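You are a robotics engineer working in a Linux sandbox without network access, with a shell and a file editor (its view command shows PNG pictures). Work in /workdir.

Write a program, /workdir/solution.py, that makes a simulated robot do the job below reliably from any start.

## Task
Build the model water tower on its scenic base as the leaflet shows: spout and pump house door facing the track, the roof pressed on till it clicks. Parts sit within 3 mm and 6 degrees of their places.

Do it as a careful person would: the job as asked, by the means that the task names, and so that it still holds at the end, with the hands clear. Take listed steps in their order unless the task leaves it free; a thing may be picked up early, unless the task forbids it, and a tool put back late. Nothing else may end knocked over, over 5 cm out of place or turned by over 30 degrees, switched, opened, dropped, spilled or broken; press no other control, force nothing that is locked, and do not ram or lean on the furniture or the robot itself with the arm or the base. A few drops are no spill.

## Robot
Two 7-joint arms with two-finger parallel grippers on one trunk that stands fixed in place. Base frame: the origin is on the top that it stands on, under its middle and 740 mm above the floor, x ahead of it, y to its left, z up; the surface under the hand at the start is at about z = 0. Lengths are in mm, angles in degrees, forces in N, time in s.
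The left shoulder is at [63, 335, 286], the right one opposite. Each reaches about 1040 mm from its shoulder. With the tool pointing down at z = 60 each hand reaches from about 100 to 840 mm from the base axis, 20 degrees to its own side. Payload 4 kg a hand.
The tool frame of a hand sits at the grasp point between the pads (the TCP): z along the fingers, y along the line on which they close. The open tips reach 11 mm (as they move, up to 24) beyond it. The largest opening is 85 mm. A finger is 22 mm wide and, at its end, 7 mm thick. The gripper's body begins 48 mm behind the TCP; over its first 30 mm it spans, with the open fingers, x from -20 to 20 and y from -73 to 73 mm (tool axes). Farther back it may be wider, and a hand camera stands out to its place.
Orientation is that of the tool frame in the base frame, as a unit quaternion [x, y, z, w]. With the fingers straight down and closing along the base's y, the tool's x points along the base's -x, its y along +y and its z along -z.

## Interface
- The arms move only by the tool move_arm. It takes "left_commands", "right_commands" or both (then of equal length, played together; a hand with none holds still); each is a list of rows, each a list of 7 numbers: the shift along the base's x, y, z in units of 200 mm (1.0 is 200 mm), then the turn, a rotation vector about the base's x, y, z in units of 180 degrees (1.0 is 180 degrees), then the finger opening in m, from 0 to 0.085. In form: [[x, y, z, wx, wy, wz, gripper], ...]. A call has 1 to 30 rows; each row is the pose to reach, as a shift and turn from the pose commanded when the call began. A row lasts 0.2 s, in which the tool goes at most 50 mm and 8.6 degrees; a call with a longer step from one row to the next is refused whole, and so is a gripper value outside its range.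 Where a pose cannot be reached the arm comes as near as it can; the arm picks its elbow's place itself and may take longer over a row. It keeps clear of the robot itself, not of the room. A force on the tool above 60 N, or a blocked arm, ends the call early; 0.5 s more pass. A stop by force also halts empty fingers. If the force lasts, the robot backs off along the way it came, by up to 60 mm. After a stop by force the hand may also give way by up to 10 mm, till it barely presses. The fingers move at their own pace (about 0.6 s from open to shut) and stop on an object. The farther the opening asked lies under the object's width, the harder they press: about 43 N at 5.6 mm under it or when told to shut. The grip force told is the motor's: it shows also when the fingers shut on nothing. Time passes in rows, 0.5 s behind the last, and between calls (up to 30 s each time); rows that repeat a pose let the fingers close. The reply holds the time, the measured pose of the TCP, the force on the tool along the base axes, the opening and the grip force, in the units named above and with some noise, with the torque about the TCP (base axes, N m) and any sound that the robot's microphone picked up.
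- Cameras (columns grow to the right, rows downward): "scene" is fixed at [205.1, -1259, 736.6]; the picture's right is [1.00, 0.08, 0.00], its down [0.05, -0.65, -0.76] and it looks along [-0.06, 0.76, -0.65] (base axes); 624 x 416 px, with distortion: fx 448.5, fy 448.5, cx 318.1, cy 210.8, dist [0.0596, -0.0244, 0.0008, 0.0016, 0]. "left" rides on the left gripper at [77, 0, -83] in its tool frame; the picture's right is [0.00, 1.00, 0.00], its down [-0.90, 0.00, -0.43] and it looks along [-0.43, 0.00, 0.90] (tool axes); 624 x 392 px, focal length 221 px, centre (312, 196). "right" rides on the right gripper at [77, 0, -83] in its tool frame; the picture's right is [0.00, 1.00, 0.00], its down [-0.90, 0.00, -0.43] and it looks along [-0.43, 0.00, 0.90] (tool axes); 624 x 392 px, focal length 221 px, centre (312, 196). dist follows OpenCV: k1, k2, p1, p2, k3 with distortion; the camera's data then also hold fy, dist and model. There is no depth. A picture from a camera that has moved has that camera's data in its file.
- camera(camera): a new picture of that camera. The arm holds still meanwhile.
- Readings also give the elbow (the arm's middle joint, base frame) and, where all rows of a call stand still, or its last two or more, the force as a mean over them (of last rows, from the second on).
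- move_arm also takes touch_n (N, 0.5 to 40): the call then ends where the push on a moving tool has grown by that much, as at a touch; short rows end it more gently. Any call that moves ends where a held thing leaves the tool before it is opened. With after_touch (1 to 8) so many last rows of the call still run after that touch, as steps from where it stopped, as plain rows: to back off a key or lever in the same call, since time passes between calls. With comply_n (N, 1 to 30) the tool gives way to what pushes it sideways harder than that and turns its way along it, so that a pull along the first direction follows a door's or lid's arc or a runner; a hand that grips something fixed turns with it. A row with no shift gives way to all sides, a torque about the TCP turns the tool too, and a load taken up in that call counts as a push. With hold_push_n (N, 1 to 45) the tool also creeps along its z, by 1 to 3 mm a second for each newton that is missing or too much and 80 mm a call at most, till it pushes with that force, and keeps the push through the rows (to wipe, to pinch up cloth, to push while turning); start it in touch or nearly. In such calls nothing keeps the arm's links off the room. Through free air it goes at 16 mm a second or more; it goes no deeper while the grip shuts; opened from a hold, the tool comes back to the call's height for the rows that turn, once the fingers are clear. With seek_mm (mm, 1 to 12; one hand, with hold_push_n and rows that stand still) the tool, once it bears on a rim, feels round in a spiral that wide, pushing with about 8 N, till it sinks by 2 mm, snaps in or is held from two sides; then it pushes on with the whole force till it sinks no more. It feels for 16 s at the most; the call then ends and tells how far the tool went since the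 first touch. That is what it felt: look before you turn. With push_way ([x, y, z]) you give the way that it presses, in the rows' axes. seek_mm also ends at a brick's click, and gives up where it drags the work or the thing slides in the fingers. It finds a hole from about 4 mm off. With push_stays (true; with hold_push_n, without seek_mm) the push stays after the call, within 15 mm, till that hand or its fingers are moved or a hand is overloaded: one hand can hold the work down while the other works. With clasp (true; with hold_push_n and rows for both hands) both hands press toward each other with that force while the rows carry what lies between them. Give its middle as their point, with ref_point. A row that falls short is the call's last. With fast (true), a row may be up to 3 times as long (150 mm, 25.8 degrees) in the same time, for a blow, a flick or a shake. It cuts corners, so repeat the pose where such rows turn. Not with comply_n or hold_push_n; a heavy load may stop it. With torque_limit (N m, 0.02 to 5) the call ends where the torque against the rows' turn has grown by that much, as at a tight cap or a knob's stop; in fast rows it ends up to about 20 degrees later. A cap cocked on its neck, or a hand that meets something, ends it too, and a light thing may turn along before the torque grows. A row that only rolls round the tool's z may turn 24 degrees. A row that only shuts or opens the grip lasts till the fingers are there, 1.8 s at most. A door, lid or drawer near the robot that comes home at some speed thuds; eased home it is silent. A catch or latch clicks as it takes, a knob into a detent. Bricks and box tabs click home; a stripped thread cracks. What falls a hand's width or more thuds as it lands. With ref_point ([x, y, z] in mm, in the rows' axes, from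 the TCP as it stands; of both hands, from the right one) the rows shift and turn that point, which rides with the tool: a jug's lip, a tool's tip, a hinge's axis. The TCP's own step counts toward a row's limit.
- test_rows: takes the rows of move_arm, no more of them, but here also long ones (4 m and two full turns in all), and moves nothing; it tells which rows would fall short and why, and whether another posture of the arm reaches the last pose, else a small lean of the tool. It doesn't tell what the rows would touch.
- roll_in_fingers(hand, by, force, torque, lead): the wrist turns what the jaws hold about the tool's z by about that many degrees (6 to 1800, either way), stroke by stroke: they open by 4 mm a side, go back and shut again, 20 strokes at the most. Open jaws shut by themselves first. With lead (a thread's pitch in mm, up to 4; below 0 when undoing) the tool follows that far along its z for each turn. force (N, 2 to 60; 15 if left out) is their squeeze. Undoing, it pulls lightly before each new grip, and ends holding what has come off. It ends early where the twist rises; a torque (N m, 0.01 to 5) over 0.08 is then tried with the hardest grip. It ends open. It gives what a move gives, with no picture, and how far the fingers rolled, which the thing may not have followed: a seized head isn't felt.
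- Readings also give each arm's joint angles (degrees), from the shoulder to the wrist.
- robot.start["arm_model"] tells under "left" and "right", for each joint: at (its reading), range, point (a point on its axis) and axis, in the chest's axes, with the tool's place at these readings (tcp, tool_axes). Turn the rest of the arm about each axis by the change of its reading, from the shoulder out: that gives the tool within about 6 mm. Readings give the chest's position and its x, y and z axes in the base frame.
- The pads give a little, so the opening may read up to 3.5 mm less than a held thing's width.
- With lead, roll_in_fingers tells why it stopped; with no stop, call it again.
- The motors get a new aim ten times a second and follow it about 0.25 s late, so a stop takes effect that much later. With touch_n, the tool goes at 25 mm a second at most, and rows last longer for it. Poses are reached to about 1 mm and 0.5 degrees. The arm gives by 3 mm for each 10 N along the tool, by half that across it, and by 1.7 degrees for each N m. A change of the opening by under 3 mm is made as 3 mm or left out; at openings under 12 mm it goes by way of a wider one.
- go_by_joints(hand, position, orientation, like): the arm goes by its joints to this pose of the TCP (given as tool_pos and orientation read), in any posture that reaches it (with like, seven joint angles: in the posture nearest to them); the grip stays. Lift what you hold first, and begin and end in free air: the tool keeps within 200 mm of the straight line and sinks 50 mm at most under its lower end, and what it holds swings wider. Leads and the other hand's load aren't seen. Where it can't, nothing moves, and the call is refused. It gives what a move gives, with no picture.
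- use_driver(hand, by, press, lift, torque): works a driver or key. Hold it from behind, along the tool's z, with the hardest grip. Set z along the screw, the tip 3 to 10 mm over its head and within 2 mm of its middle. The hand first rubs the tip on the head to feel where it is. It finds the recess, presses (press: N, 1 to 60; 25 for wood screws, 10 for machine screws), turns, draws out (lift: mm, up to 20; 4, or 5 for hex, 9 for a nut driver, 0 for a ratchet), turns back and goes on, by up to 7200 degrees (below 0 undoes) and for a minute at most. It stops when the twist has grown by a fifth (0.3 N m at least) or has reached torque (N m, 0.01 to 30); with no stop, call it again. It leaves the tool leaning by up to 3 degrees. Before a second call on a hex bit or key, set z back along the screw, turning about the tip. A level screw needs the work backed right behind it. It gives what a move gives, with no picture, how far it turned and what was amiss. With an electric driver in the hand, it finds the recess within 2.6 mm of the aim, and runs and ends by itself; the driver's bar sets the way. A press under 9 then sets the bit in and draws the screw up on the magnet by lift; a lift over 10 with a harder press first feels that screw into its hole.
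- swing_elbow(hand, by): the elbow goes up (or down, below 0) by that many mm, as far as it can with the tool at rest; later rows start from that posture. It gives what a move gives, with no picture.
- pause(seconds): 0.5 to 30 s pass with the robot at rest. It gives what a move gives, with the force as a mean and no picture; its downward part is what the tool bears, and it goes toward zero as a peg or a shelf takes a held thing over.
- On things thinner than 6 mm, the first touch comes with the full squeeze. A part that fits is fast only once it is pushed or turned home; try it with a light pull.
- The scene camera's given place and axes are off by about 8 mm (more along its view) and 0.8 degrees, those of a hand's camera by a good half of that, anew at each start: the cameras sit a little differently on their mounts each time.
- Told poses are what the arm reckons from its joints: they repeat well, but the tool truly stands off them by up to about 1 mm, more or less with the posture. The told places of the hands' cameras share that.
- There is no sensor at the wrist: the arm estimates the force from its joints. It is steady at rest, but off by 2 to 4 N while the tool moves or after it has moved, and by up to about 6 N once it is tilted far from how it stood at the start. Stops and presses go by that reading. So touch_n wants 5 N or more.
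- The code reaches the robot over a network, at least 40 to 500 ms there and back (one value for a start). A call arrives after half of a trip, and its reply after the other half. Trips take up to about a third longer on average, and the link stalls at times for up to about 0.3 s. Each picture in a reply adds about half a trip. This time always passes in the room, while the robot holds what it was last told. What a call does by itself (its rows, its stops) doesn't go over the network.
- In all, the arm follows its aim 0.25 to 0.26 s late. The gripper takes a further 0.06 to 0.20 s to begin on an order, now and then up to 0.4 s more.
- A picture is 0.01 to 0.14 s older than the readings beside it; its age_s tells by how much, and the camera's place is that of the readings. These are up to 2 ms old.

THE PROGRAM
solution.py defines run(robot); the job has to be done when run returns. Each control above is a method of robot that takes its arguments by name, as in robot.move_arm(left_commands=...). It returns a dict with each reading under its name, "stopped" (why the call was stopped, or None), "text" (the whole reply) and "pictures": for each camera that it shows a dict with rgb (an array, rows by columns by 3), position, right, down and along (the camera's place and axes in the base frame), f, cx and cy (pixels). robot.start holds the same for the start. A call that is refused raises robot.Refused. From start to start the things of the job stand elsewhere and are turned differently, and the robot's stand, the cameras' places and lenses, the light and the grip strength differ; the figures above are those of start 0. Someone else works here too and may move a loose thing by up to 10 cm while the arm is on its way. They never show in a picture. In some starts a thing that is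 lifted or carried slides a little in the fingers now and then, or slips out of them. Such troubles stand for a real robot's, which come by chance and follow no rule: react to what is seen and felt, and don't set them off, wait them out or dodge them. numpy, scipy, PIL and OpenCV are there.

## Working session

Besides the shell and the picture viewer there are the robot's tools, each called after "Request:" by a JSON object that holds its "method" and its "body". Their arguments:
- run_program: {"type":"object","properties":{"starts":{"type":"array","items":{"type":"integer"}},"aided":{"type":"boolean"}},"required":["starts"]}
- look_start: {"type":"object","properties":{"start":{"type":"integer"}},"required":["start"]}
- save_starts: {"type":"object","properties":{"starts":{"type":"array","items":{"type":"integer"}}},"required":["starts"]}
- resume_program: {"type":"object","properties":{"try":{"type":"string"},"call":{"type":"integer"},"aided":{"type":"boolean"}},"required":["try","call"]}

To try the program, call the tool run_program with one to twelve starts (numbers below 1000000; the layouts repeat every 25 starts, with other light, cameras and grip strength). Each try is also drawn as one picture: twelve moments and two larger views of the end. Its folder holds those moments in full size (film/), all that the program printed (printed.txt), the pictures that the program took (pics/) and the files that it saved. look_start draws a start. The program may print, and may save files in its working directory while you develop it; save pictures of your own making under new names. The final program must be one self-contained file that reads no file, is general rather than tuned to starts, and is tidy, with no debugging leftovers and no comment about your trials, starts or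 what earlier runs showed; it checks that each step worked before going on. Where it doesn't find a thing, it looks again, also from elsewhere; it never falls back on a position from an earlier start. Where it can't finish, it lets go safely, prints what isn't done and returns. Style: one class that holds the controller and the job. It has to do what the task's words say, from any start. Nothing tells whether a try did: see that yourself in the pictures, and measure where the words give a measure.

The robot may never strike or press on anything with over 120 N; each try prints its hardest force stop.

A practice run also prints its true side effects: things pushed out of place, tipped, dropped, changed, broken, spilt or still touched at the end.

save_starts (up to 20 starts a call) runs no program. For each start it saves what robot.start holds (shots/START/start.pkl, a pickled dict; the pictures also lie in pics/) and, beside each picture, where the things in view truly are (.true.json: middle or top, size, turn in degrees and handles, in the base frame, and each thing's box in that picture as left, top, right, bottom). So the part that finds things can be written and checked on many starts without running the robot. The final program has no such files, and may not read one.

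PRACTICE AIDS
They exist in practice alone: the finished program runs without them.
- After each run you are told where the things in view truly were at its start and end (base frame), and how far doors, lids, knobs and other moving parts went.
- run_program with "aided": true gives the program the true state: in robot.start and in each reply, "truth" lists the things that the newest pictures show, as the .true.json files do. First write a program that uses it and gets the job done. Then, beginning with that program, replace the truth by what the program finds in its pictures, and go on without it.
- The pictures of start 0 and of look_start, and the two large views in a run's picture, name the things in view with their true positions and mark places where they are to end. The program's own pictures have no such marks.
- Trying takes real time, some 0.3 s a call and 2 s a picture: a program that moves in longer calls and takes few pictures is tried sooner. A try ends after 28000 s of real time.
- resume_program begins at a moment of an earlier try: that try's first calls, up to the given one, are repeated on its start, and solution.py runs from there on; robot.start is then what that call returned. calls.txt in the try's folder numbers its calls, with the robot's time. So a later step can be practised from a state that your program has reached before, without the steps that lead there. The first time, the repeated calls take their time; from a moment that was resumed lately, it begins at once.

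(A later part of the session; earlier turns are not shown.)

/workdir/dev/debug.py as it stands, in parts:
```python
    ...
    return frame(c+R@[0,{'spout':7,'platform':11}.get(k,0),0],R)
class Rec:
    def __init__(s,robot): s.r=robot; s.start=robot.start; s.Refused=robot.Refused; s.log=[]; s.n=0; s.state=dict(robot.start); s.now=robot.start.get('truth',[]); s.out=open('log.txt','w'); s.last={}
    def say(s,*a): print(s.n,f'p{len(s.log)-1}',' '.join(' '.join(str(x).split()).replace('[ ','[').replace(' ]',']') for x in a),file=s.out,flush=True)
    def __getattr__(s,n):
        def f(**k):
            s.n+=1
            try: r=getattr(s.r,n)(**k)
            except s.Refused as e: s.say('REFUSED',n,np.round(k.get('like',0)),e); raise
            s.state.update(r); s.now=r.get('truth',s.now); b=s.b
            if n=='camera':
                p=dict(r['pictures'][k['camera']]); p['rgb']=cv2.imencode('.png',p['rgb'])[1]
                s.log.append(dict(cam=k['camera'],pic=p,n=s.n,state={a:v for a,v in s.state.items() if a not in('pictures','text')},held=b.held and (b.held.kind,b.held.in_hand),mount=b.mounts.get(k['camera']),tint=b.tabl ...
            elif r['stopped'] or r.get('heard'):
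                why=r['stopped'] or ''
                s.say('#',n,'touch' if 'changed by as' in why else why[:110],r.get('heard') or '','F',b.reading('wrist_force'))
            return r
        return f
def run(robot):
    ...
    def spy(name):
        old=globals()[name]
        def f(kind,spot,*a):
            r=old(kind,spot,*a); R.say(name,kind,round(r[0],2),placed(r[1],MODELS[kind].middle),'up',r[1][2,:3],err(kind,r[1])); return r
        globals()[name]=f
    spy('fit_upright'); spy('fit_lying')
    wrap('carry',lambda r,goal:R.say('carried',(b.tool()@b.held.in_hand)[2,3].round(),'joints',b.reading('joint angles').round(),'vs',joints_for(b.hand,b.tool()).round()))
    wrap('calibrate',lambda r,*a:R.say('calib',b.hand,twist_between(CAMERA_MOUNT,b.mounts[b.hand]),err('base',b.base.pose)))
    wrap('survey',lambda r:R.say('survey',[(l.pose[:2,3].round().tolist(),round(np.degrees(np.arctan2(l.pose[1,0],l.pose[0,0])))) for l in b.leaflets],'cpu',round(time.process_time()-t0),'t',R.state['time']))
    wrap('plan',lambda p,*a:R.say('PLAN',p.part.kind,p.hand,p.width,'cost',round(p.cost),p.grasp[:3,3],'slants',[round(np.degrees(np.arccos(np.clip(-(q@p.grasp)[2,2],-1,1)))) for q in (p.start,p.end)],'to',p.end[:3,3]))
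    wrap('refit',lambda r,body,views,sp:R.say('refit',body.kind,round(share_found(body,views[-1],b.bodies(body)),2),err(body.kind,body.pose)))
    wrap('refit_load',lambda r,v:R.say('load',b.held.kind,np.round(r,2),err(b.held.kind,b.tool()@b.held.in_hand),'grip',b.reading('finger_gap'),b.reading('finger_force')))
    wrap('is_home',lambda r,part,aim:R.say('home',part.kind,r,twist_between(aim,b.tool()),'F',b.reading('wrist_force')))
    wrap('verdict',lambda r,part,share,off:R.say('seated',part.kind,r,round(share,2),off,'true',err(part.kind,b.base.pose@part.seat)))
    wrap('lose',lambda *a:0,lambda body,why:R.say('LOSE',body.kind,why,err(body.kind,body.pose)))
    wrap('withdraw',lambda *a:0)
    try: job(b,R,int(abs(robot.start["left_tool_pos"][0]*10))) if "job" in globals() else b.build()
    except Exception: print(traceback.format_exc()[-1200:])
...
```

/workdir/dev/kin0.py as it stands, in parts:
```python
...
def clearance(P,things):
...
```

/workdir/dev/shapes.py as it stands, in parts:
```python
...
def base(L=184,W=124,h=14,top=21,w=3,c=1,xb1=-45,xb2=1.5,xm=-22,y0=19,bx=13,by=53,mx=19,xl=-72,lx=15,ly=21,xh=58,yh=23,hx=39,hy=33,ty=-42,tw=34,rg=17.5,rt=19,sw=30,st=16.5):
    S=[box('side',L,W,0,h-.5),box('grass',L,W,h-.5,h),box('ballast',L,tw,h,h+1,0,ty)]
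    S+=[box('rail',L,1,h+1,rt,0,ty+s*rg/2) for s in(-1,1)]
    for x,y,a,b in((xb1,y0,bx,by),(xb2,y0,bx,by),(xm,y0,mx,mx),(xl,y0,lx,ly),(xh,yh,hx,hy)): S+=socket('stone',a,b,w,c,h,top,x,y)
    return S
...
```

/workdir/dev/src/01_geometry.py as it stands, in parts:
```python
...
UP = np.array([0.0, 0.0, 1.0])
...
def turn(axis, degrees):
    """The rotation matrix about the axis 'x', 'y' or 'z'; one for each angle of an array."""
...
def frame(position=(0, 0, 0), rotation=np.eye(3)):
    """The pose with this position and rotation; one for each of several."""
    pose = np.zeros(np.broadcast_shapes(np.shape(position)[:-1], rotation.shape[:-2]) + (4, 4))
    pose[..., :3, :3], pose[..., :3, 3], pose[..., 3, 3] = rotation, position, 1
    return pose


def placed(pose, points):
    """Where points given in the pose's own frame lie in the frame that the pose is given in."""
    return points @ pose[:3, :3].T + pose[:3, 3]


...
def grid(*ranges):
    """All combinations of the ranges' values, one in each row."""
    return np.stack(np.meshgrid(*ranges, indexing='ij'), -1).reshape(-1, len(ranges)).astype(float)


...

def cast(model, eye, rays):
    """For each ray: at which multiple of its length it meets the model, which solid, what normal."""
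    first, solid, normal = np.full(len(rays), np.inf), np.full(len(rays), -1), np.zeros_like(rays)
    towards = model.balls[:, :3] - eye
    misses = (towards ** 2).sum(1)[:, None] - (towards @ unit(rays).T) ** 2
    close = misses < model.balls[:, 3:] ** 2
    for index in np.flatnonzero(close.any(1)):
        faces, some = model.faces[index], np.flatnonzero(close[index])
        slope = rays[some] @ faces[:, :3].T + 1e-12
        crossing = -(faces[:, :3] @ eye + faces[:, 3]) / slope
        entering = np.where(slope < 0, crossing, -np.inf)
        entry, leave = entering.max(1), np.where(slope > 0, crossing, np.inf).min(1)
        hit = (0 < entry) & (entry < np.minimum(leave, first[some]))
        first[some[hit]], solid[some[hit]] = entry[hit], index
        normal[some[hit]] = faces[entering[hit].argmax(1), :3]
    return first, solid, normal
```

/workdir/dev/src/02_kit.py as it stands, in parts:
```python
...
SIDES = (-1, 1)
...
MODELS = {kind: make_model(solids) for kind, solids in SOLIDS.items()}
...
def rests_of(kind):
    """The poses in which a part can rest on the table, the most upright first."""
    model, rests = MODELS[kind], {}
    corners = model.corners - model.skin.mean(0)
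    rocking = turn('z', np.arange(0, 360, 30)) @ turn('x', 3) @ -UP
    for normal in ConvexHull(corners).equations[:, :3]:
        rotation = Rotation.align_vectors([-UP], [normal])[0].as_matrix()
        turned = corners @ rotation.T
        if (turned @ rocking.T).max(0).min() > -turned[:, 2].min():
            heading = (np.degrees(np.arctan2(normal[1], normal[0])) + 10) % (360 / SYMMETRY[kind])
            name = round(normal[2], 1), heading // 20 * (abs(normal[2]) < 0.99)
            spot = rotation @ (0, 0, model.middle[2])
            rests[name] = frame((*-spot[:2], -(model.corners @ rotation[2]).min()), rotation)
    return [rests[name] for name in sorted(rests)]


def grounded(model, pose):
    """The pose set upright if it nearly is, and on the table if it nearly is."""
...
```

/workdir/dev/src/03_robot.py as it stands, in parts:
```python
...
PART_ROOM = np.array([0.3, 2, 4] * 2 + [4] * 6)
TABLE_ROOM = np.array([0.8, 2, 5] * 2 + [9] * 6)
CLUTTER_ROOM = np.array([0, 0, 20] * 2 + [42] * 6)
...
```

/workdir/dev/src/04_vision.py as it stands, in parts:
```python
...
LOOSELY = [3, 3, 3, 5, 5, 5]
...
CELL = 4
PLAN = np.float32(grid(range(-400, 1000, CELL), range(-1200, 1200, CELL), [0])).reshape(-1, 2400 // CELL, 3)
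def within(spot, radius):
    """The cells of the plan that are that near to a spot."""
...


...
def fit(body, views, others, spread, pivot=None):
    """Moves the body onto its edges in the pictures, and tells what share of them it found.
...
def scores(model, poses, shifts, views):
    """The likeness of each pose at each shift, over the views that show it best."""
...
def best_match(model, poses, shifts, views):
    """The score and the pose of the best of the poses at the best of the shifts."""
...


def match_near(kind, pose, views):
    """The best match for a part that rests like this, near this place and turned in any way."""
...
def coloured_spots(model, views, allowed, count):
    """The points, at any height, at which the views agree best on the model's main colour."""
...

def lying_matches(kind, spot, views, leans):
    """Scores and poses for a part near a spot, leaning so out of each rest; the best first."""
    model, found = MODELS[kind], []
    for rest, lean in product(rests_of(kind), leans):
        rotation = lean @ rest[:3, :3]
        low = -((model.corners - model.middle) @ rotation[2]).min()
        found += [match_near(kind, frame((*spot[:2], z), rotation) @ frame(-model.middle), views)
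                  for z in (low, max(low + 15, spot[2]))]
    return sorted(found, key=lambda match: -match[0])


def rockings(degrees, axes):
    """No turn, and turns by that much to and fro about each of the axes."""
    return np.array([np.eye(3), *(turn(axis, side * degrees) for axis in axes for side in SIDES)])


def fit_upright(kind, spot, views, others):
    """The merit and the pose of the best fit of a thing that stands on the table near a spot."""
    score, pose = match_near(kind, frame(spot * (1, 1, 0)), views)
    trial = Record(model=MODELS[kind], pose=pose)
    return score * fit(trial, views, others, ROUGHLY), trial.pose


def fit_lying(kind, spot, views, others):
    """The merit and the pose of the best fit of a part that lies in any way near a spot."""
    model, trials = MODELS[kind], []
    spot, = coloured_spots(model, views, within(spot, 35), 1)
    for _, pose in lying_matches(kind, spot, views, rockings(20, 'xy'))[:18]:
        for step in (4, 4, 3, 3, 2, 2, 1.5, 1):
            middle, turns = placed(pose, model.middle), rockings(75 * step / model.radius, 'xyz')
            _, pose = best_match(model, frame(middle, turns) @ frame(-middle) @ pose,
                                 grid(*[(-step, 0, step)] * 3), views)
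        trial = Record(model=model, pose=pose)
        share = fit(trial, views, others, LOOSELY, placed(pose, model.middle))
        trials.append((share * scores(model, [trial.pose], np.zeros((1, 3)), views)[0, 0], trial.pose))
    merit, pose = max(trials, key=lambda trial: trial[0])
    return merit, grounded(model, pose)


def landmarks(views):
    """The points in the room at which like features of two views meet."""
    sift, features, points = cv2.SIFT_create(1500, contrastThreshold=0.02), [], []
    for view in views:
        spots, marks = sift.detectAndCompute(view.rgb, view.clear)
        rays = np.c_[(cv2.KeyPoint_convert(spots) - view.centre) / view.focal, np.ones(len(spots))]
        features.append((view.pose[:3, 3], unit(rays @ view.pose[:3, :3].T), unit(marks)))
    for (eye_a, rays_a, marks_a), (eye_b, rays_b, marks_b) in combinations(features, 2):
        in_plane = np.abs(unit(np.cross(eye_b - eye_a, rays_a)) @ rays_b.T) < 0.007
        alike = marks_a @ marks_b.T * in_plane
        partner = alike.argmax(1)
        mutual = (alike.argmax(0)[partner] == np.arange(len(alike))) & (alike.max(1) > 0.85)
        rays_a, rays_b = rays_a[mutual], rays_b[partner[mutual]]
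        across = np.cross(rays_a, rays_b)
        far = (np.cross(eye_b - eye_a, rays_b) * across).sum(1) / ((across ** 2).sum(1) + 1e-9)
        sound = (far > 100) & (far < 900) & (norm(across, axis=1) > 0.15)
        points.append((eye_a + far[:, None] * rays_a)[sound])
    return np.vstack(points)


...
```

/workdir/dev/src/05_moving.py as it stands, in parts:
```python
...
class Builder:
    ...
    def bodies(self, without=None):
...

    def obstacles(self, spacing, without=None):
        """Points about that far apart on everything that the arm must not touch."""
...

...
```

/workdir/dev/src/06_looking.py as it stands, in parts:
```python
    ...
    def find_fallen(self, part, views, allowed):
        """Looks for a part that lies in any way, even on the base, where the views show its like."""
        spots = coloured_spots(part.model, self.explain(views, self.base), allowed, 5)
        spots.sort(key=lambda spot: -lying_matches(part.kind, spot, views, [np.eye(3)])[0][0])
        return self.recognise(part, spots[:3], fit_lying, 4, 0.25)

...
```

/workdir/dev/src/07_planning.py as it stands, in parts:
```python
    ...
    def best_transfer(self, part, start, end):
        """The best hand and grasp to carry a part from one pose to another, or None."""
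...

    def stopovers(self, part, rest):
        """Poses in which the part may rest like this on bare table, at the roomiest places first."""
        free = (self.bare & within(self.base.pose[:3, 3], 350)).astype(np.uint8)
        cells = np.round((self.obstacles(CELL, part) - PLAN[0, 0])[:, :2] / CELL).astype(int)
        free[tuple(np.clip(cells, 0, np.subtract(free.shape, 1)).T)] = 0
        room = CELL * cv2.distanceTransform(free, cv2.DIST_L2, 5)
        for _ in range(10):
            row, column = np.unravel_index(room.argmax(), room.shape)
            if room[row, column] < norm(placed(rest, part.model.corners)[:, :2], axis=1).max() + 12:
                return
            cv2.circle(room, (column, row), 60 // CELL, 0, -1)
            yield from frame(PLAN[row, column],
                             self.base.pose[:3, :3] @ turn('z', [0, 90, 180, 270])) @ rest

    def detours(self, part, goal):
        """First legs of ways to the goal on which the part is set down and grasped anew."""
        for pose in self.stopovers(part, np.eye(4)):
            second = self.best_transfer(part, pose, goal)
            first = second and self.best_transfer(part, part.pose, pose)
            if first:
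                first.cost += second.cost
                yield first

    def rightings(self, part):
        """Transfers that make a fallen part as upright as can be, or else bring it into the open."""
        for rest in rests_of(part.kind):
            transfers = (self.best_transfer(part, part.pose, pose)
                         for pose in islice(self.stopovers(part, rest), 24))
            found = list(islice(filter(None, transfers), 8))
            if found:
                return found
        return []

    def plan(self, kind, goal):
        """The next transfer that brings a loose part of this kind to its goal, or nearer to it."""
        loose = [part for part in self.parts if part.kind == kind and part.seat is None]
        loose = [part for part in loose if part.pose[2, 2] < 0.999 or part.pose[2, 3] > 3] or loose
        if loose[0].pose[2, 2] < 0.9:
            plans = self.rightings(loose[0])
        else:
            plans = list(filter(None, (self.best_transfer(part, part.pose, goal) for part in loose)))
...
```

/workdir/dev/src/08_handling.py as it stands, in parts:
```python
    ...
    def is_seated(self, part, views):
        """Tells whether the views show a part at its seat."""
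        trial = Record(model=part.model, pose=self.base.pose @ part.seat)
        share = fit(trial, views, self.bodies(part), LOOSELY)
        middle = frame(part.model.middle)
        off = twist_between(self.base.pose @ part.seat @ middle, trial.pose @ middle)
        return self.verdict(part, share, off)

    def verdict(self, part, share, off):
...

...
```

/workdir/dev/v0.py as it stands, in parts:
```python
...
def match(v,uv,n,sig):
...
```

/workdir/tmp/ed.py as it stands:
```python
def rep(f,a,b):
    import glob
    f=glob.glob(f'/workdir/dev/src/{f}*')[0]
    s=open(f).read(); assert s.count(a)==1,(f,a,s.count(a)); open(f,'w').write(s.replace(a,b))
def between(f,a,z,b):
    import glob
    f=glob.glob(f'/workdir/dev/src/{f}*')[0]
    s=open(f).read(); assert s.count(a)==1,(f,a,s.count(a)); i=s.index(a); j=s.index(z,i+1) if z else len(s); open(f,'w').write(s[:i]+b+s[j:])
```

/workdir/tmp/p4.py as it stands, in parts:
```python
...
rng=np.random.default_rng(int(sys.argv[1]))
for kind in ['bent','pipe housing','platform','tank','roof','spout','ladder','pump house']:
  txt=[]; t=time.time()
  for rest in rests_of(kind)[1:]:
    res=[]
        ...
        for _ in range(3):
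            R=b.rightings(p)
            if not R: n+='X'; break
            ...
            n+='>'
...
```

```bash
cd /workdir; grep -E "DROP|LOSE|fit_lying|PLAN|False|REFUSED|#|end" runs/022_start13/log.txt | grep -v "touch  F" | cut -c1-150
```

```text
73 p24 PLAN bent left 8 cost 7 [-0. -2.3 71.9] slants [10, 10] to [192.4 447.8 13.8]
86 p27 DROP bent [258.6 448.6 62.]
87 p27 LOSE bent slipped out of the fingers [-41.7 -73.4 90.8 -84.7] TILT 91
103 p34 fit_lying bent 0.3 [302.3 524.3 5.9] up [-1. -0. -0.] [-0.7 0.3 0.9 0.9] TILT 91
103 p34 PLAN bent left 52 cost 28 [21. 0. 60.7] slants [32, 60] to [400. 260. 0.]
121 p38 LOSE bent had fallen and has been set down anew [0. 0. 0. 0. -0. -1.8]
138 p45 fit_lying bent 0.29 [400.1 260. 34.] up [0. -0. 1.] [0.1 0. 0. -0. 0. 0.7]
138 p45 PLAN bent left 8 cost 7 [-0. -2.3 71.9] slants [10, 10] to [192.4 447.8 13.8]
152 p48 DROP bent [269.1 436.4 60.9]
153 p48 LOSE bent slipped out of the fingers [-73.5 -31.8 68.8 -86.6] TILT 90
169 p55 fit_lying bent 0.31 [340.6 467.8 26.] up [-0. -1. 0.] [-0.4 -0.2 0. -0.1] TILT 90
169 p55 PLAN bent left 8 cost 18 [0. 14.8 67.6] slants [30, 60] to [356. 496. 0.]
187 p59 LOSE bent had fallen and has been set down anew [1. 0. 0. 0. 0. 0.2]
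204 p66 fit_lying bent 0.31 [354.9 495.6 34.] up [0. 0. 1.] [-0.1 -0.4 0. 0. 0. 0.7]
204 p66 PLAN bent left 8 cost 7 [-0. -2.3 71.9] slants [10, 10] to [192.4 447.8 13.8]
232 p74 PLAN bent left 52 cost 4 [-3.1 0. 67.5] slants [20, 20] to [226.9 417.3 13.6]
250 p80 home bent False [0.5 0.4 5.9 0.2 0. 0.1] F [-1.4 0.1 1.4]
263 p83 PLAN pipe housing left 18 cost 11 [5.8 0. 72.9] slants [20, 20] to [209.6 432.5 13.5]
277 p86 DROP pipe housing [260.8 447.2 95.]
278 p86 LOSE pipe housing slipped out of the fingers [-52.3 -27.3 116.8 -85.2] TILT 90
297 p93 fit_lying pipe housing 0.38 [311.8 471.6 9.6] up [0.1 -1. -0.] [-0.2 -0.4 0.6 0.1] TILT 90
306 p97 PLAN pipe housing left 18 cost 16 [20.3 0. 61.8] slants [30, 60] to [324. 504. 0.]
326 p101 LOSE pipe housing had fallen and has been set down anew [0. 1. 0. -0.1 -0.2 -2.8]
342 p108 fit_lying pipe housing 0.46 [323.7 503.5 31.] up [-0. -0. 1.] [-0.3 0.5 0. 0. -0. 1.2]
350 p112 PLAN pipe housing left 18 cost 11 [-5.8 0. 72.9] slants [20, 20] to [209.5 432.4 14.]
381 p120 PLAN platform left 58 cost 11 [0. 3.2 23.] slants [10, 10] to [209.6 432.7 75.8]
393 p123 DROP platform [256. 515.7 95.3]
394 p123 # move_arm  thud F [-0.5 -0.7 -0.4]
394 p123 LOSE platform slipped out of the fingers [-2.7 3.3 95.1 -4. -3.9 4.9]
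410 p130 fit_lying platform 0.43 [248. 516. 7.5] up [0. 0. 1.] [0.1 0. 0. -0. -0. 0.3]
418 p134 PLAN platform left 58 cost 16 [0. 7.4 25.5] slants [20, 20] to [209.4 432.2 76.]
447 p142 PLAN tank left 54.6 cost 2 [-1.1 0. 42.4] slants [10, 10] to [209.2 432.1 83.8]
462 p145 DROP tank [257.8 336.4 98.5]
463 p145 LOSE tank slipped out of the fingers [0.1 1.3 79.5 4.8 -4. -5.4] TILT 2
479 p152 fit_lying tank 0.52 [257.7 335.4 45.1] up [-0. 0. 1.] [-0.3 0.4 1.1 -0. 0. -0.2] TILT 2
487 p156 seated bent False 0.59 [-0.3 -0.4 -2.8 1.9 -0.7 -0.4] true [-1. 0.5 -0.1 0.2 -0.1 0.2]
495 p160 PLAN tank left 54.6 cost 3 [-1.1 0. 42.4] slants [10, 10] to [209.3 432.2 83.8]
526 p168 PLAN roof left 13.2 cost 3 [-3.5 0. 42.8] slants [10, 10] to [209.2 432. 127.6]
543 p171 DROP roof [211.3 408.7 162.5]
544 p171 LOSE roof slipped out of the fingers [-3.2 -0.2 28.6 -0.4 -4.9 7.4]
564 p178 fit_lying roof 0.38 [215. 409.2 150.5] up [-0. 0. 1.] [-0. 0.2 0.5 -0. 0. 3.4]
573 p182 PLAN roof left 13.2 cost 4 [3.5 0. 42.8] slants [10, 10] to [209.1 431.9 127.8]
599 p188 # move_arm  snap F [-0.3 0.1 6.5]
608 p190 PLAN spout left 20 cost 8 [-0. -2.8 60.7] slants [10, 10] to [184.2 402. 83.5]
621 p193 DROP spout [284.2 388.4 104.4]
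622 p193 # move_arm  thud F [-0.6 0.1 0.4]
622 p193 LOSE spout slipped out of the fingers [-22.2 89.9 115.9 -85.4] TILT 98
639 p200 fit_lying spout 0.28 [298.2 298.6 12.6] up [0. -1. -0.1] [0.2 0.6 0.6 1.2] TILT 97
648 p204 PLAN spout left 20 cost 15 [-0. -21.7 -0.8] slants [12, 13] to [364.2 526.7 8.3]
667 p208 LOSE spout had fallen and has been set down anew [0.4 0.3 0.1 0.4] TILT 97
683 p215 fit_lying spout 0.17 [210.9 346.3 10.1] up [-0.3 0.9 0.2] [-136.1 -160.7 -1.9 -15.7] TILT 97
692 p219 fit_lying spout 0.19 [208.7 352. 26.3] up [0.1 0.3 -0.9] [-138.3 -155. 14.3 61.3] TILT 97
700 p223 fit_lying spout 0.23 [347.3 506.7 13.4] up [0.1 -1. -0.1] [0.3 -0.3 1.4 -0.7] TILT 97
708 p227 PLAN spout left 20 cost 12 [-0. -22.6 2.5] slants [7, 3] to [364.2 526.8 8.3]
728 p231 LOSE spout had fallen and has been set down anew [0.4 1.3 0.1 0.4] TILT 97
743 p238 fit_lying spout 0.17 [189.3 376.5 10.] up [-0.1 1. 0.2] [-157.7 -129.5 -2. -16.9] TILT 97
751 p242 fit_lying spout 0.16 [214.7 357. 16.8] up [-0.3 0.9 -0.1] [-132.3 -149. 4.8 1.6] TILT 97
760 p246 fit_lying spout 0.25 [346.7 507.1 12.4] up [-0. -1. -0.1] [-0.3 1.1 0.4 0.1] TILT 97
768 p250 PLAN spout left 20 cost 12 [-0. -22.6 2.5] slants [3, 3] to [364.2 526.8 8.3]
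787 p254 LOSE spout had fallen and has been set down anew [-0.6 0.3 0.1 0.4] TILT 97
803 p261 fit_lying spout 0.24 [347.9 507.5 12.2] up [0. -1. -0.1] [-0.1 0.5 0.2 -0.3] TILT 97
811 p265 fit_lying spout 0.04 [583.1 454.7 153.6] up [-0.8 0.6 -0.4] [235.1 -52.3 141.6 14.4] TILT 97
820 p269 fit_lying spout 0.19 [211.6 349. 26.1] up [0.1 0.3 -1.] [-136.4 -158. 14.1 65.7] TILT 97
828 p273 seated bent False 0.58 [-0. -0.2 -2.7 1.7 -0.5 0.1] true [-0.9 0.7 0.1 0.3 -0.1 0.3]
839 p277 PLAN spout left 20 cost 11 [-0. -24.1 46.9] slants [3, 3] to [366.8 491.8 8.1]
850 p280 # move_arm stopped in row 3 (left hand): the held thing left the tool; the commanded pose is now the measured one  F [0.7 -0.4 0.2]
850 p280 LOSE spout slipped out of the fingers [12.6 17.8 49.7 -0.4] TILT 97
865 p287 fit_lying spout 0.25 [335.3 489.9 12.3] up [0. -1. -0.1] [0.3 0.9 0.3 0.4] TILT 97
874 p291 PLAN spout right 20 cost 65 [-0. -24.3 28.6] slants [37, 60] to [384. 296. 0.]
913 p300 # move_arm stopped in row 4 (right hand): the held thing left the tool; the commanded pose is now the measured one  F [-1.2 0.2 0.4]
913 p300 LOSE spout slipped out of the fingers [27.9 38.2 71. 0.5] TILT 97
930 p307 fit_lying spout 0.08 [296.2 601. 161.6] up [-0.7 0.7 -0.2] [-12.8 148. 149.6 1.7] TILT 97
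938 p311 fit_lying spout 0.19 [271.1 660.6 166.7] up [-0.5 0.8 0.3] [-37.9 207.6 154.7 -21.6] TILT 97
947 p315 PLAN spout left 20 cost 16 [0. 10. 52.1] slants [59, 20] to [348. 508. 0.]
958 p316 LOSE spout is no longer where it was [-37.9 207.6 154.7 -21.6] TILT 97
975 p323 fit_lying spout 0.05 [81. 628. 14.8] up [0.9 0.4 0.2] [-228. 175. 2.8 -21.1] TILT 97
983 p327 fit_lying spout 0.05 [125.1 670.8 18.3] up [-0.9 -0.1 -0.3] [-183.9 217.8 6.3 11.] TILT 97
991 p331 fit_lying spout 0.06 [198.3 742.9 19.8] up [0.9 0. -0.4] [-110.7 289.9 7.8 19.] TILT 97
1013 p340 fit_lying spout 0.19 [183.1 375.4 11.2] up [0.1 1. 0.1] [-125.9 -77.6 -0.8 -14.1] TILT 97
1029 p344 fit_lying spout 0.09 [272.6 990. 151.8] up [-0.7 0.6 0.4] [-36.4 537. 139.8 -29.7] TILT 97
1038 p348 fit_lying spout 0.04 [311.3 1011. 155.8] up [0.2 0.7 0.7] [2.3 558. 143.8 -48.9] TILT 97
1050 p352 seated bent False 0.57 [-0.2 -0.2 -2.9 1.6 -1. 0.] true [-0.9 0.6 0. 0.3 -0.1 0.3]
1061 p356 PLAN spout left 20 cost 49 [0. 27.6 6.6] slants [27, 37] to [363.6 526.1 6.5]
1071 p359 LOSE spout did not come between the pads as it should [-127.2 -77.8 -0.8 -14.1] TILT 97
1088 p366 fit_lying spout 0.25 [308.3 453.4 12.6] up [-0. -1. -0.1] [-0.7 0.4 0.6 0.4] TILT 97
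1098 p370 fit_lying spout 0.16 [209.1 350. 7.4] up [-0. 0.9 0.3] [-99.9 -103. -4.6 -25.2] TILT 97
1108 p374 fit_lying spout 0.16 [224.5 339.1 16.5] up [0.1 1. -0.1] [-84.5 -113.9 4.5 -0.6] TILT 97
1117 p378 PLAN spout left 20 cost 14 [-0. -21.7 -0.8] slants [13, 13] to [364.2 526.7 8.3]
1135 p382 LOSE spout had fallen and has been set down anew [0.4 0.3 0.1 0.4] TILT 97
1151 p389 fit_lying spout 0.2 [193.8 361.9 27.2] up [-0.1 -0.3 -1.] [-153.2 -145.1 15.2 65.8] TILT 97
1159 p393 fit_lying spout 0.26 [347.5 507.4 12.4] up [-0. -1. -0.1] [0.5 0.4 0.4 0.8] TILT 97
1168 p397 seated bent False 0.58 [-0.1 -0.1 -2.8 1.4 -0.2 -0.1] true [-0.9 1.3 0.2 0.3 -0.1 0.]
1179 p401 PLAN spout left 20 cost 12 [-0. -24.1 46.9] slants [2, 3] to [366.7 491.7 8.1]
1197 p405 LOSE spout had fallen and has been set down anew [-2.7 -2.5 0.1 -0.] TILT 97
1211 p412 fit_lying spout 0.27 [349.5 511.1 12.5] up [-0. -1. -0.1] [-0.5 0.1 0.5 -0.3] TILT 97
1219 p416 PLAN spout left 20 cost 50 [-0. -23.3 32.8] slants [47, 50] to [412. 352. 0.]
1240 p420 LOSE spout had fallen and has been set down anew [0.6 2.3 0. 0.3 -0.1 0.1]
1257 p427 fit_lying spout 0.28 [415.6 355.1 25.] up [0. 0. 1.] [-0.5 0. 0. 0. 0. -0.1]
1266 p431 seated bent False 0.59 [0. -0.1 -2.7 1.4 -0.2 0.2] true [-0.9 1.2 0.3 0.4 -0.1 0.1]
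1277 p435 PLAN spout left 20 cost 11 [-0. -2.8 60.7] slants [10, 10] to [182.1 400.5 84.]
1306 p443 PLAN ladder left 15.1 cost 8 [11.8 0. 120.9] slants [20, 20] to [170.7 464.1 14.3]
1321 p446 DROP ladder [201.6 346.4 63.]
1322 p446 LOSE ladder slipped out of the fingers [-73.2 18.5 100. -94.9] TILT 99
1341 p453 fit_lying ladder 0.43 [271.7 332. 22.3] up [-0.1 -1. -0.2] [-0.3 1. 0.3 0.1] TILT 99
1350 p457 PLAN ladder left 3.6 cost 19 [0. 16.9 112.2] slants [30, 70] to [300. 548. 0.]
1369 p461 LOSE ladder had fallen and has been set down anew [1. 1. 0. 0.2 0.6 0.]
1387 p468 fit_lying ladder 0.4 [299.2 547.1 59.] up [-0. 0. 1.] [0.2 0.1 0. 0. 0. 0.1]
1395 p472 PLAN ladder left 15.1 cost 8 [-6.2 0. 123.] slants [20, 20] to [170.6 463.7 14.3]
1410 p475 # move_arm stopped in row 7 (left hand): the held thing left the tool; the commanded pose is now the measured one  F [-0.8 -0.5 -1.1]
1410 p475 LOSE ladder slipped out of the fingers [-20. 0.9 52.2 -0.3 -0.1 8.2]
1424 p482 fit_lying ladder 0.44 [256.1 561.5 59.] up [0. -0. 1.] [0.1 0.5 0. 0. -0. -2.]
1432 p486 PLAN ladder left 15.1 cost 8 [-6.2 0. 123.] slants [20, 20] to [170.5 463.6 14.3]
1460 p494 PLAN pump house left 36 cost 10 [8.7 -0. 44.4] slants [40, 40] to [272. 381.1 13.9]
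1471 p497 # move_arm stopped in row 3 (left hand): the held thing left the tool; the commanded pose is now the measured one  F [-0.9 0.4 2.]
1471 p497 LOSE pump house slipped out of the fingers [-2.4 -0.1 19.6 -0.2 0.3 -0.9]
1490 p504 fit_lying pump house 0.32 [96.8 504.8 26.] up [-0. 0. 1.] [-0.2 -0.2 0. -0. -0. 0.6]
1499 p508 PLAN pump house left 36 cost 11 [8.7 -0. 44.4] slants [40, 40] to [271.7 381.3 14.]
1516 p511 DROP pump house [213.3 425. 216.4]
1517 p511 # move_arm  thud F [-2.5 -1.3 2.1]
1517 p511 LOSE pump house slipped out of the fingers [33.5 301.9 198.9 -148.4] TILT 157
1537 p518 fit_lying pump house 0.08 [200. 341.5 23.6] up [-0. -0.9 0.3] [132. 320.5 5.6 -16.3] TILT 87
1547 p522 fit_lying pump house 0.08 [204.7 339.2 24.7] up [0.1 -0.9 0.3] [136.7 318.2 6.7 -13.6] TILT 87
1557 p526 fit_lying pump house 0.09 [225.5 319.8 22.6] up [0.1 -1. 0.2] [157.5 298.8 4.6 -11.2] TILT 87
1580 p534 fit_lying pump house 0.4 [67.6 21.1 17.8] up [0. 1. 0.1] [-0.4 0.1 -0.2 -0.7] TILT 87
1595 p538 end cpu 2680 t 5059.6
```

```bash
cd /workdir && export OMP_NUM_THREADS=1 OPENBLAS_NUM_THREADS=1 && cat > tmp/e.py <<'E'
exec(open('tmp/ed.py').read())
rep('03',"TABLE_ROOM = np.array([0.8, 2, 5]","TABLE_ROOM = np.array([0.2, 2, 5]")
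rep('02',"name = round(normal[2], 1), heading // 20 * (abs(normal[2]) < 0.99)\n            spot = rotation @ (0, 0, model.middle[2])\n            rests[name] = frame((*-spot[:2], -(model.corners @ rotation[2]).min()), rotation)",
 "name = round(normal[2], 1), heading // 20 * (abs(normal[2]) < 0.99)\n            spot = rotation @ (0, 0, model.middle[2])\n            rests[name] = frame((*-spot[:2], -(model.corners @ rotation[2]).min()), rotation)")
rep('01','''def cast(model''','''def clearance(points, body):
    """About how far the nearest of the points is from a body; below 0 if it is inside."""
    local = placed(inv(body.pose), points)
    return min((local @ faces[:, :3].T + faces[:, 3]).max(1).min() for faces in body.model.faces)


def cast(model''')
between('04','def lying_matches(','def fit_upright(','''def rockings(degrees, axes):
    """No turn, and turns by that much to and fro about each of the axes."""
    return np.array([np.eye(3), *(turn(axis, side * degrees) for axis in axes for side in SIDES)])


def lying_matches(kind, spot, views, others, leaning):
    """Scores and poses for a part near a spot, in each of its rests; the best first.

    Where other things are near, it may also lie on them, or lean out of a rest about these axes.
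    """
    model, found = MODELS[kind], []
    column = spot + np.outer(np.linspace(-spot[2], 0, 12), UP)
    propped = min(clearance(column, body) for body in others) < model.radius + 10
    for rest, lean in product(rests_of(kind), rockings(20, leaning if propped else '')):
        rotation = lean @ rest[:3, :3]
        low = -((model.corners - model.middle) @ rotation[2]).min()
        found += [match_near(kind, frame((*spot[:2], z), rotation) @ frame(-model.middle), views)
                  for z in (low, max(low + 15, spot[2]))[:1 + propped]]
    return sorted(found, key=lambda match: -match[0])


def is_borne(body, others):
    """Tells whether a body lies on the table or on another, and neither in the table nor the base."""
    points = placed(body.pose, body.model.cloud)
    floors = [clearance(points, other) for other in others if other.model is MODELS['base']]
    gaps = [clearance(points, other) for other in others]
    return min([points[:, 2].min(), *floors]) > -3.5 and min(points[:, 2].min(), *gaps) < 4


''')
between('04','def fit_lying(','def landmarks(','''def fit_lying(kind, spot, views, others):
    """The merit and the pose of the best fit of a part that lies in any way near a spot."""
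    model, trials = MODELS[kind], []
    spot, = coloured_spots(model, views, within(spot, 35), 1)
    for _, pose in lying_matches(kind, spot, views, others, 'xy')[:16]:
        for step in (4, 4, 3, 3, 2, 2, 1.5, 1):
            middle, turns = placed(pose, model.middle), rockings(75 * step / model.radius, 'xyz')
            _, pose = best_match(model, frame(middle, turns) @ frame(-middle) @ pose,
                                 grid(*[(-step, 0, step)] * 3), views)
        trial = Record(model=model, pose=pose)
        share = fit(trial, views, others, LOOSELY, placed(pose, model.middle))
        merit = share * scores(model, [trial.pose], np.zeros((1, 3)), views)[0, 0]
        trials.append((merit if is_borne(trial, others) else 0.6 * merit, trial.pose))
    merit, pose = max(trials, key=lambda trial: trial[0])
    return merit, grounded(model, pose)


''')
rep('06','''        spots.sort(key=lambda spot: -lying_matches(part.kind, spot, views, [np.eye(3)])[0][0])
''','''        spots.sort(key=lambda spot: norm((spot - part.spot)[:2]) / 2000
                   - lying_matches(part.kind, spot, views, self.bodies(), '')[0][0])
''')
between('07','    def stopovers(',None,'''    def stopovers(self, part, rest):
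        """Poses in which the part may rest like this on bare table, at the roomiest places first."""
        free = (self.bare & within(self.base.pose[:3, 3], 350)).astype(np.uint8)
        cells = np.round((self.obstacles(CELL, part) - PLAN[0, 0])[:, :2] / CELL).astype(int)
        free[tuple(np.clip(cells, 0, np.subtract(free.shape, 1)).T)] = 0
        room = CELL * cv2.distanceTransform(free, cv2.DIST_L2, 5)
        for count in range(10):
            row, column = np.unravel_index(room.argmax(), room.shape)
            if room[row, column] < norm(placed(rest, part.model.corners)[:, :2], axis=1).max() + 12:
                return
            cv2.circle(room, (column, row), 60 // CELL, 0, -1)
            yield from frame(PLAN[row, column], turn('z', 30 * count + np.arange(0, 360, 90))) @ rest

    def transfers(self, part, start, ends, enough):
        """The transfers from a pose to the first so many of these ends that can be reached."""
        found = (self.best_transfer(part, start, end) for end in ends)
        return list(islice(filter(None, found), enough))

    def detours(self, part, rests, ends):
        """First legs of ways to one of the ends on which the part is set down and grasped anew."""
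        for rest in rests:
            for first in self.transfers(part, part.pose, self.stopovers(part, rest), 12):
                seconds = self.transfers(part, first.end, ends, 3)
                if seconds:
                    first.cost += 5 + min(second.cost for second in seconds)
                    yield first

    def ways(self, part, goal):
        """Transfers that bring a part to its goal or nearer to it; a fallen one is stood up first."""
        if part.pose[2, 2] > 0.9:
            ends, rests, fair = [goal], [np.eye(4)], 30
        else:
            ends, fair = list(islice(self.stopovers(part, np.eye(4)), 16)), 60
            rests = sorted(rests_of(part.kind)[1:], key=lambda rest: -rest[2, :3] @ part.pose[2, :3])
        found = self.transfers(part, part.pose, ends, 8)
        if not any(transfer.cost < fair for transfer in found):
            found += islice(self.detours(part, rests, ends), 8)
        return found

    def plan(self, kind, goal):
        """The best transfer for a loose part of this kind; one that has fallen goes first."""
        loose = [part for part in self.parts if part.kind == kind and part.seat is None]
        fallen = [part for part in loose if part.pose[2, 2] < 0.999 or part.pose[2, 3] > 3]
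        plans = [transfer for part in fallen or loose for transfer in self.ways(part, goal)]
        if not plans:
            raise RuntimeError(f'there is no way to grasp the {kind} and bring it to its place')
        return min(plans, key=lambda plan: plan.cost)

''')
rep('08','''        return self.verdict(part, share, off)''','''        off[2] = max(off[2], 0)
        return self.verdict(part, share, off)''')
s=open('dev/debug.py').read()
s=s.replace("            s.n+=1\n","            s.n+=1\n            if time.time()-s.t0>LIMIT: raise KeyError('out of time')\n").replace("s.last={}","s.t0=time.time()").replace("class Rec:","LIMIT=1500\nclass Rec:").replace("'t',R.state['time'])\n        pickle","'t',R.state['time'],'real',round(time.time()-R.t0))\n        pickle")
open('dev/debug.py','w').write(s)
s=open('tmp/p4.py').read()
s=s.replace("R=b.rightings(p)","R=b.ways(p,None)").replace("for kind in ['bent','pipe housing','platform','tank','roof','spout','ladder','pump house']","for kind in eval(sys.argv[2])").replace("rests_of(kind)[1:]:","[rests_of(kind)[k] for k in dict(spout=[1,4,10]).get(kind,range(1,len(rests_of(kind))))][:3]:")
open('tmp/p4.py','w').write(s)
E
python3 tmp/e.py; (timeout 500 python3 tmp/p4.py 0 "['spout','ladder']" > tmp/o0.txt 2>&1 & timeout 500 python3 tmp/p4.py 0 "['bent','pipe housing','tank','pump house']" > tmp/o1.txt 2>&1; wait); cat tmp/o0.txt tmp/o1.txt | cut -c1-300
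```

```text
spout [0,1,0.3] 15 24 14 | [-1,0,0] 50>29 28 30 | [-0,-1,-0.1] 66>35 55>40 38 78
ladder [-1,0,-0] 42 34 64>40 | [-0,-1,-0] 37>20 47 27 38
bent [-1,0,-0] 37>23 60 44>23 | [-0,-1,0] 18 17 27 | [-0,0,-1] 66>24 71>29 X 161
pipe housing [-0,-1,0] 14 24 16 | [-0,0,-1] 57>20 62>20 56>14 92
tank [-0.8,-0.6,0] 23 22 13 | [-0,-0,-1] 40>11 52>20 49>18 141
```

```bash
cd /workdir && ls && ls dev dev/src tmp && wc -l dev/src/*.py && cat dev/build.sh
```

```text
dev
pics
runs
shots
solution.py
start0
tmp
dev:
aided.py
ba.py
build.sh
collect.py
debug.py
e1.py
e2.py
e3.py
e4.py
e5.py
e6.py
explib.py
kin0.py
lib.py
shapes.py
src
src_v1
v0.py
x1.py
x2.py
x3.py

dev/src:
01_geometry.py
02_kit.py
03_robot.py
04_vision.py
05_moving.py
06_looking.py
07_planning.py
08_handling.py

tmp:
a.png
all.pkl
b.png
b1.png
b1.py
b2.png
b2.py
b2r.py
b3.png
b3.py
b4.png
b4.py
b5.png
b5.py
c.py
c1.py
col.pkl
conv.py
crops.py
d0.py
d1.py
d2.py
e.py
ed.py
f1.py
g.py
ims0.pkl
ims1.pkl
k.py
l1.py
l2.py
lay.py
lf.py
lg.sh
m.py
mounts.pkl
o0
o0.txt
o1
o1.txt
ov
ov.py
ov.sh
p1.py
p2.py
p3.py
p4.py
r1.py
rect.py
rep.py
res_014_start1.pkl
s.py
sheet.py
sheet0.png
sheet1.png
sheet2.png
src_old
t1.py
t2.py
t3.py
t4.py
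t5.py
t6.py
t7.py
t8.py
tr.py
v.py
x.py
y.py
y2.py
  173 dev/src/01_geometry.py
  144 dev/src/02_kit.py
  152 dev/src/03_robot.py
  453 dev/src/04_vision.py
  269 dev/src/05_moving.py
  215 dev/src/06_looking.py
   95 dev/src/07_planning.py
  198 dev/src/08_handling.py
 1699 total
#!/bin/sh
cd /workdir && cat dev/src/0*.py "$@" > solution.py && python3 -c "import ast;ast.parse(open('solution.py').read())"
```

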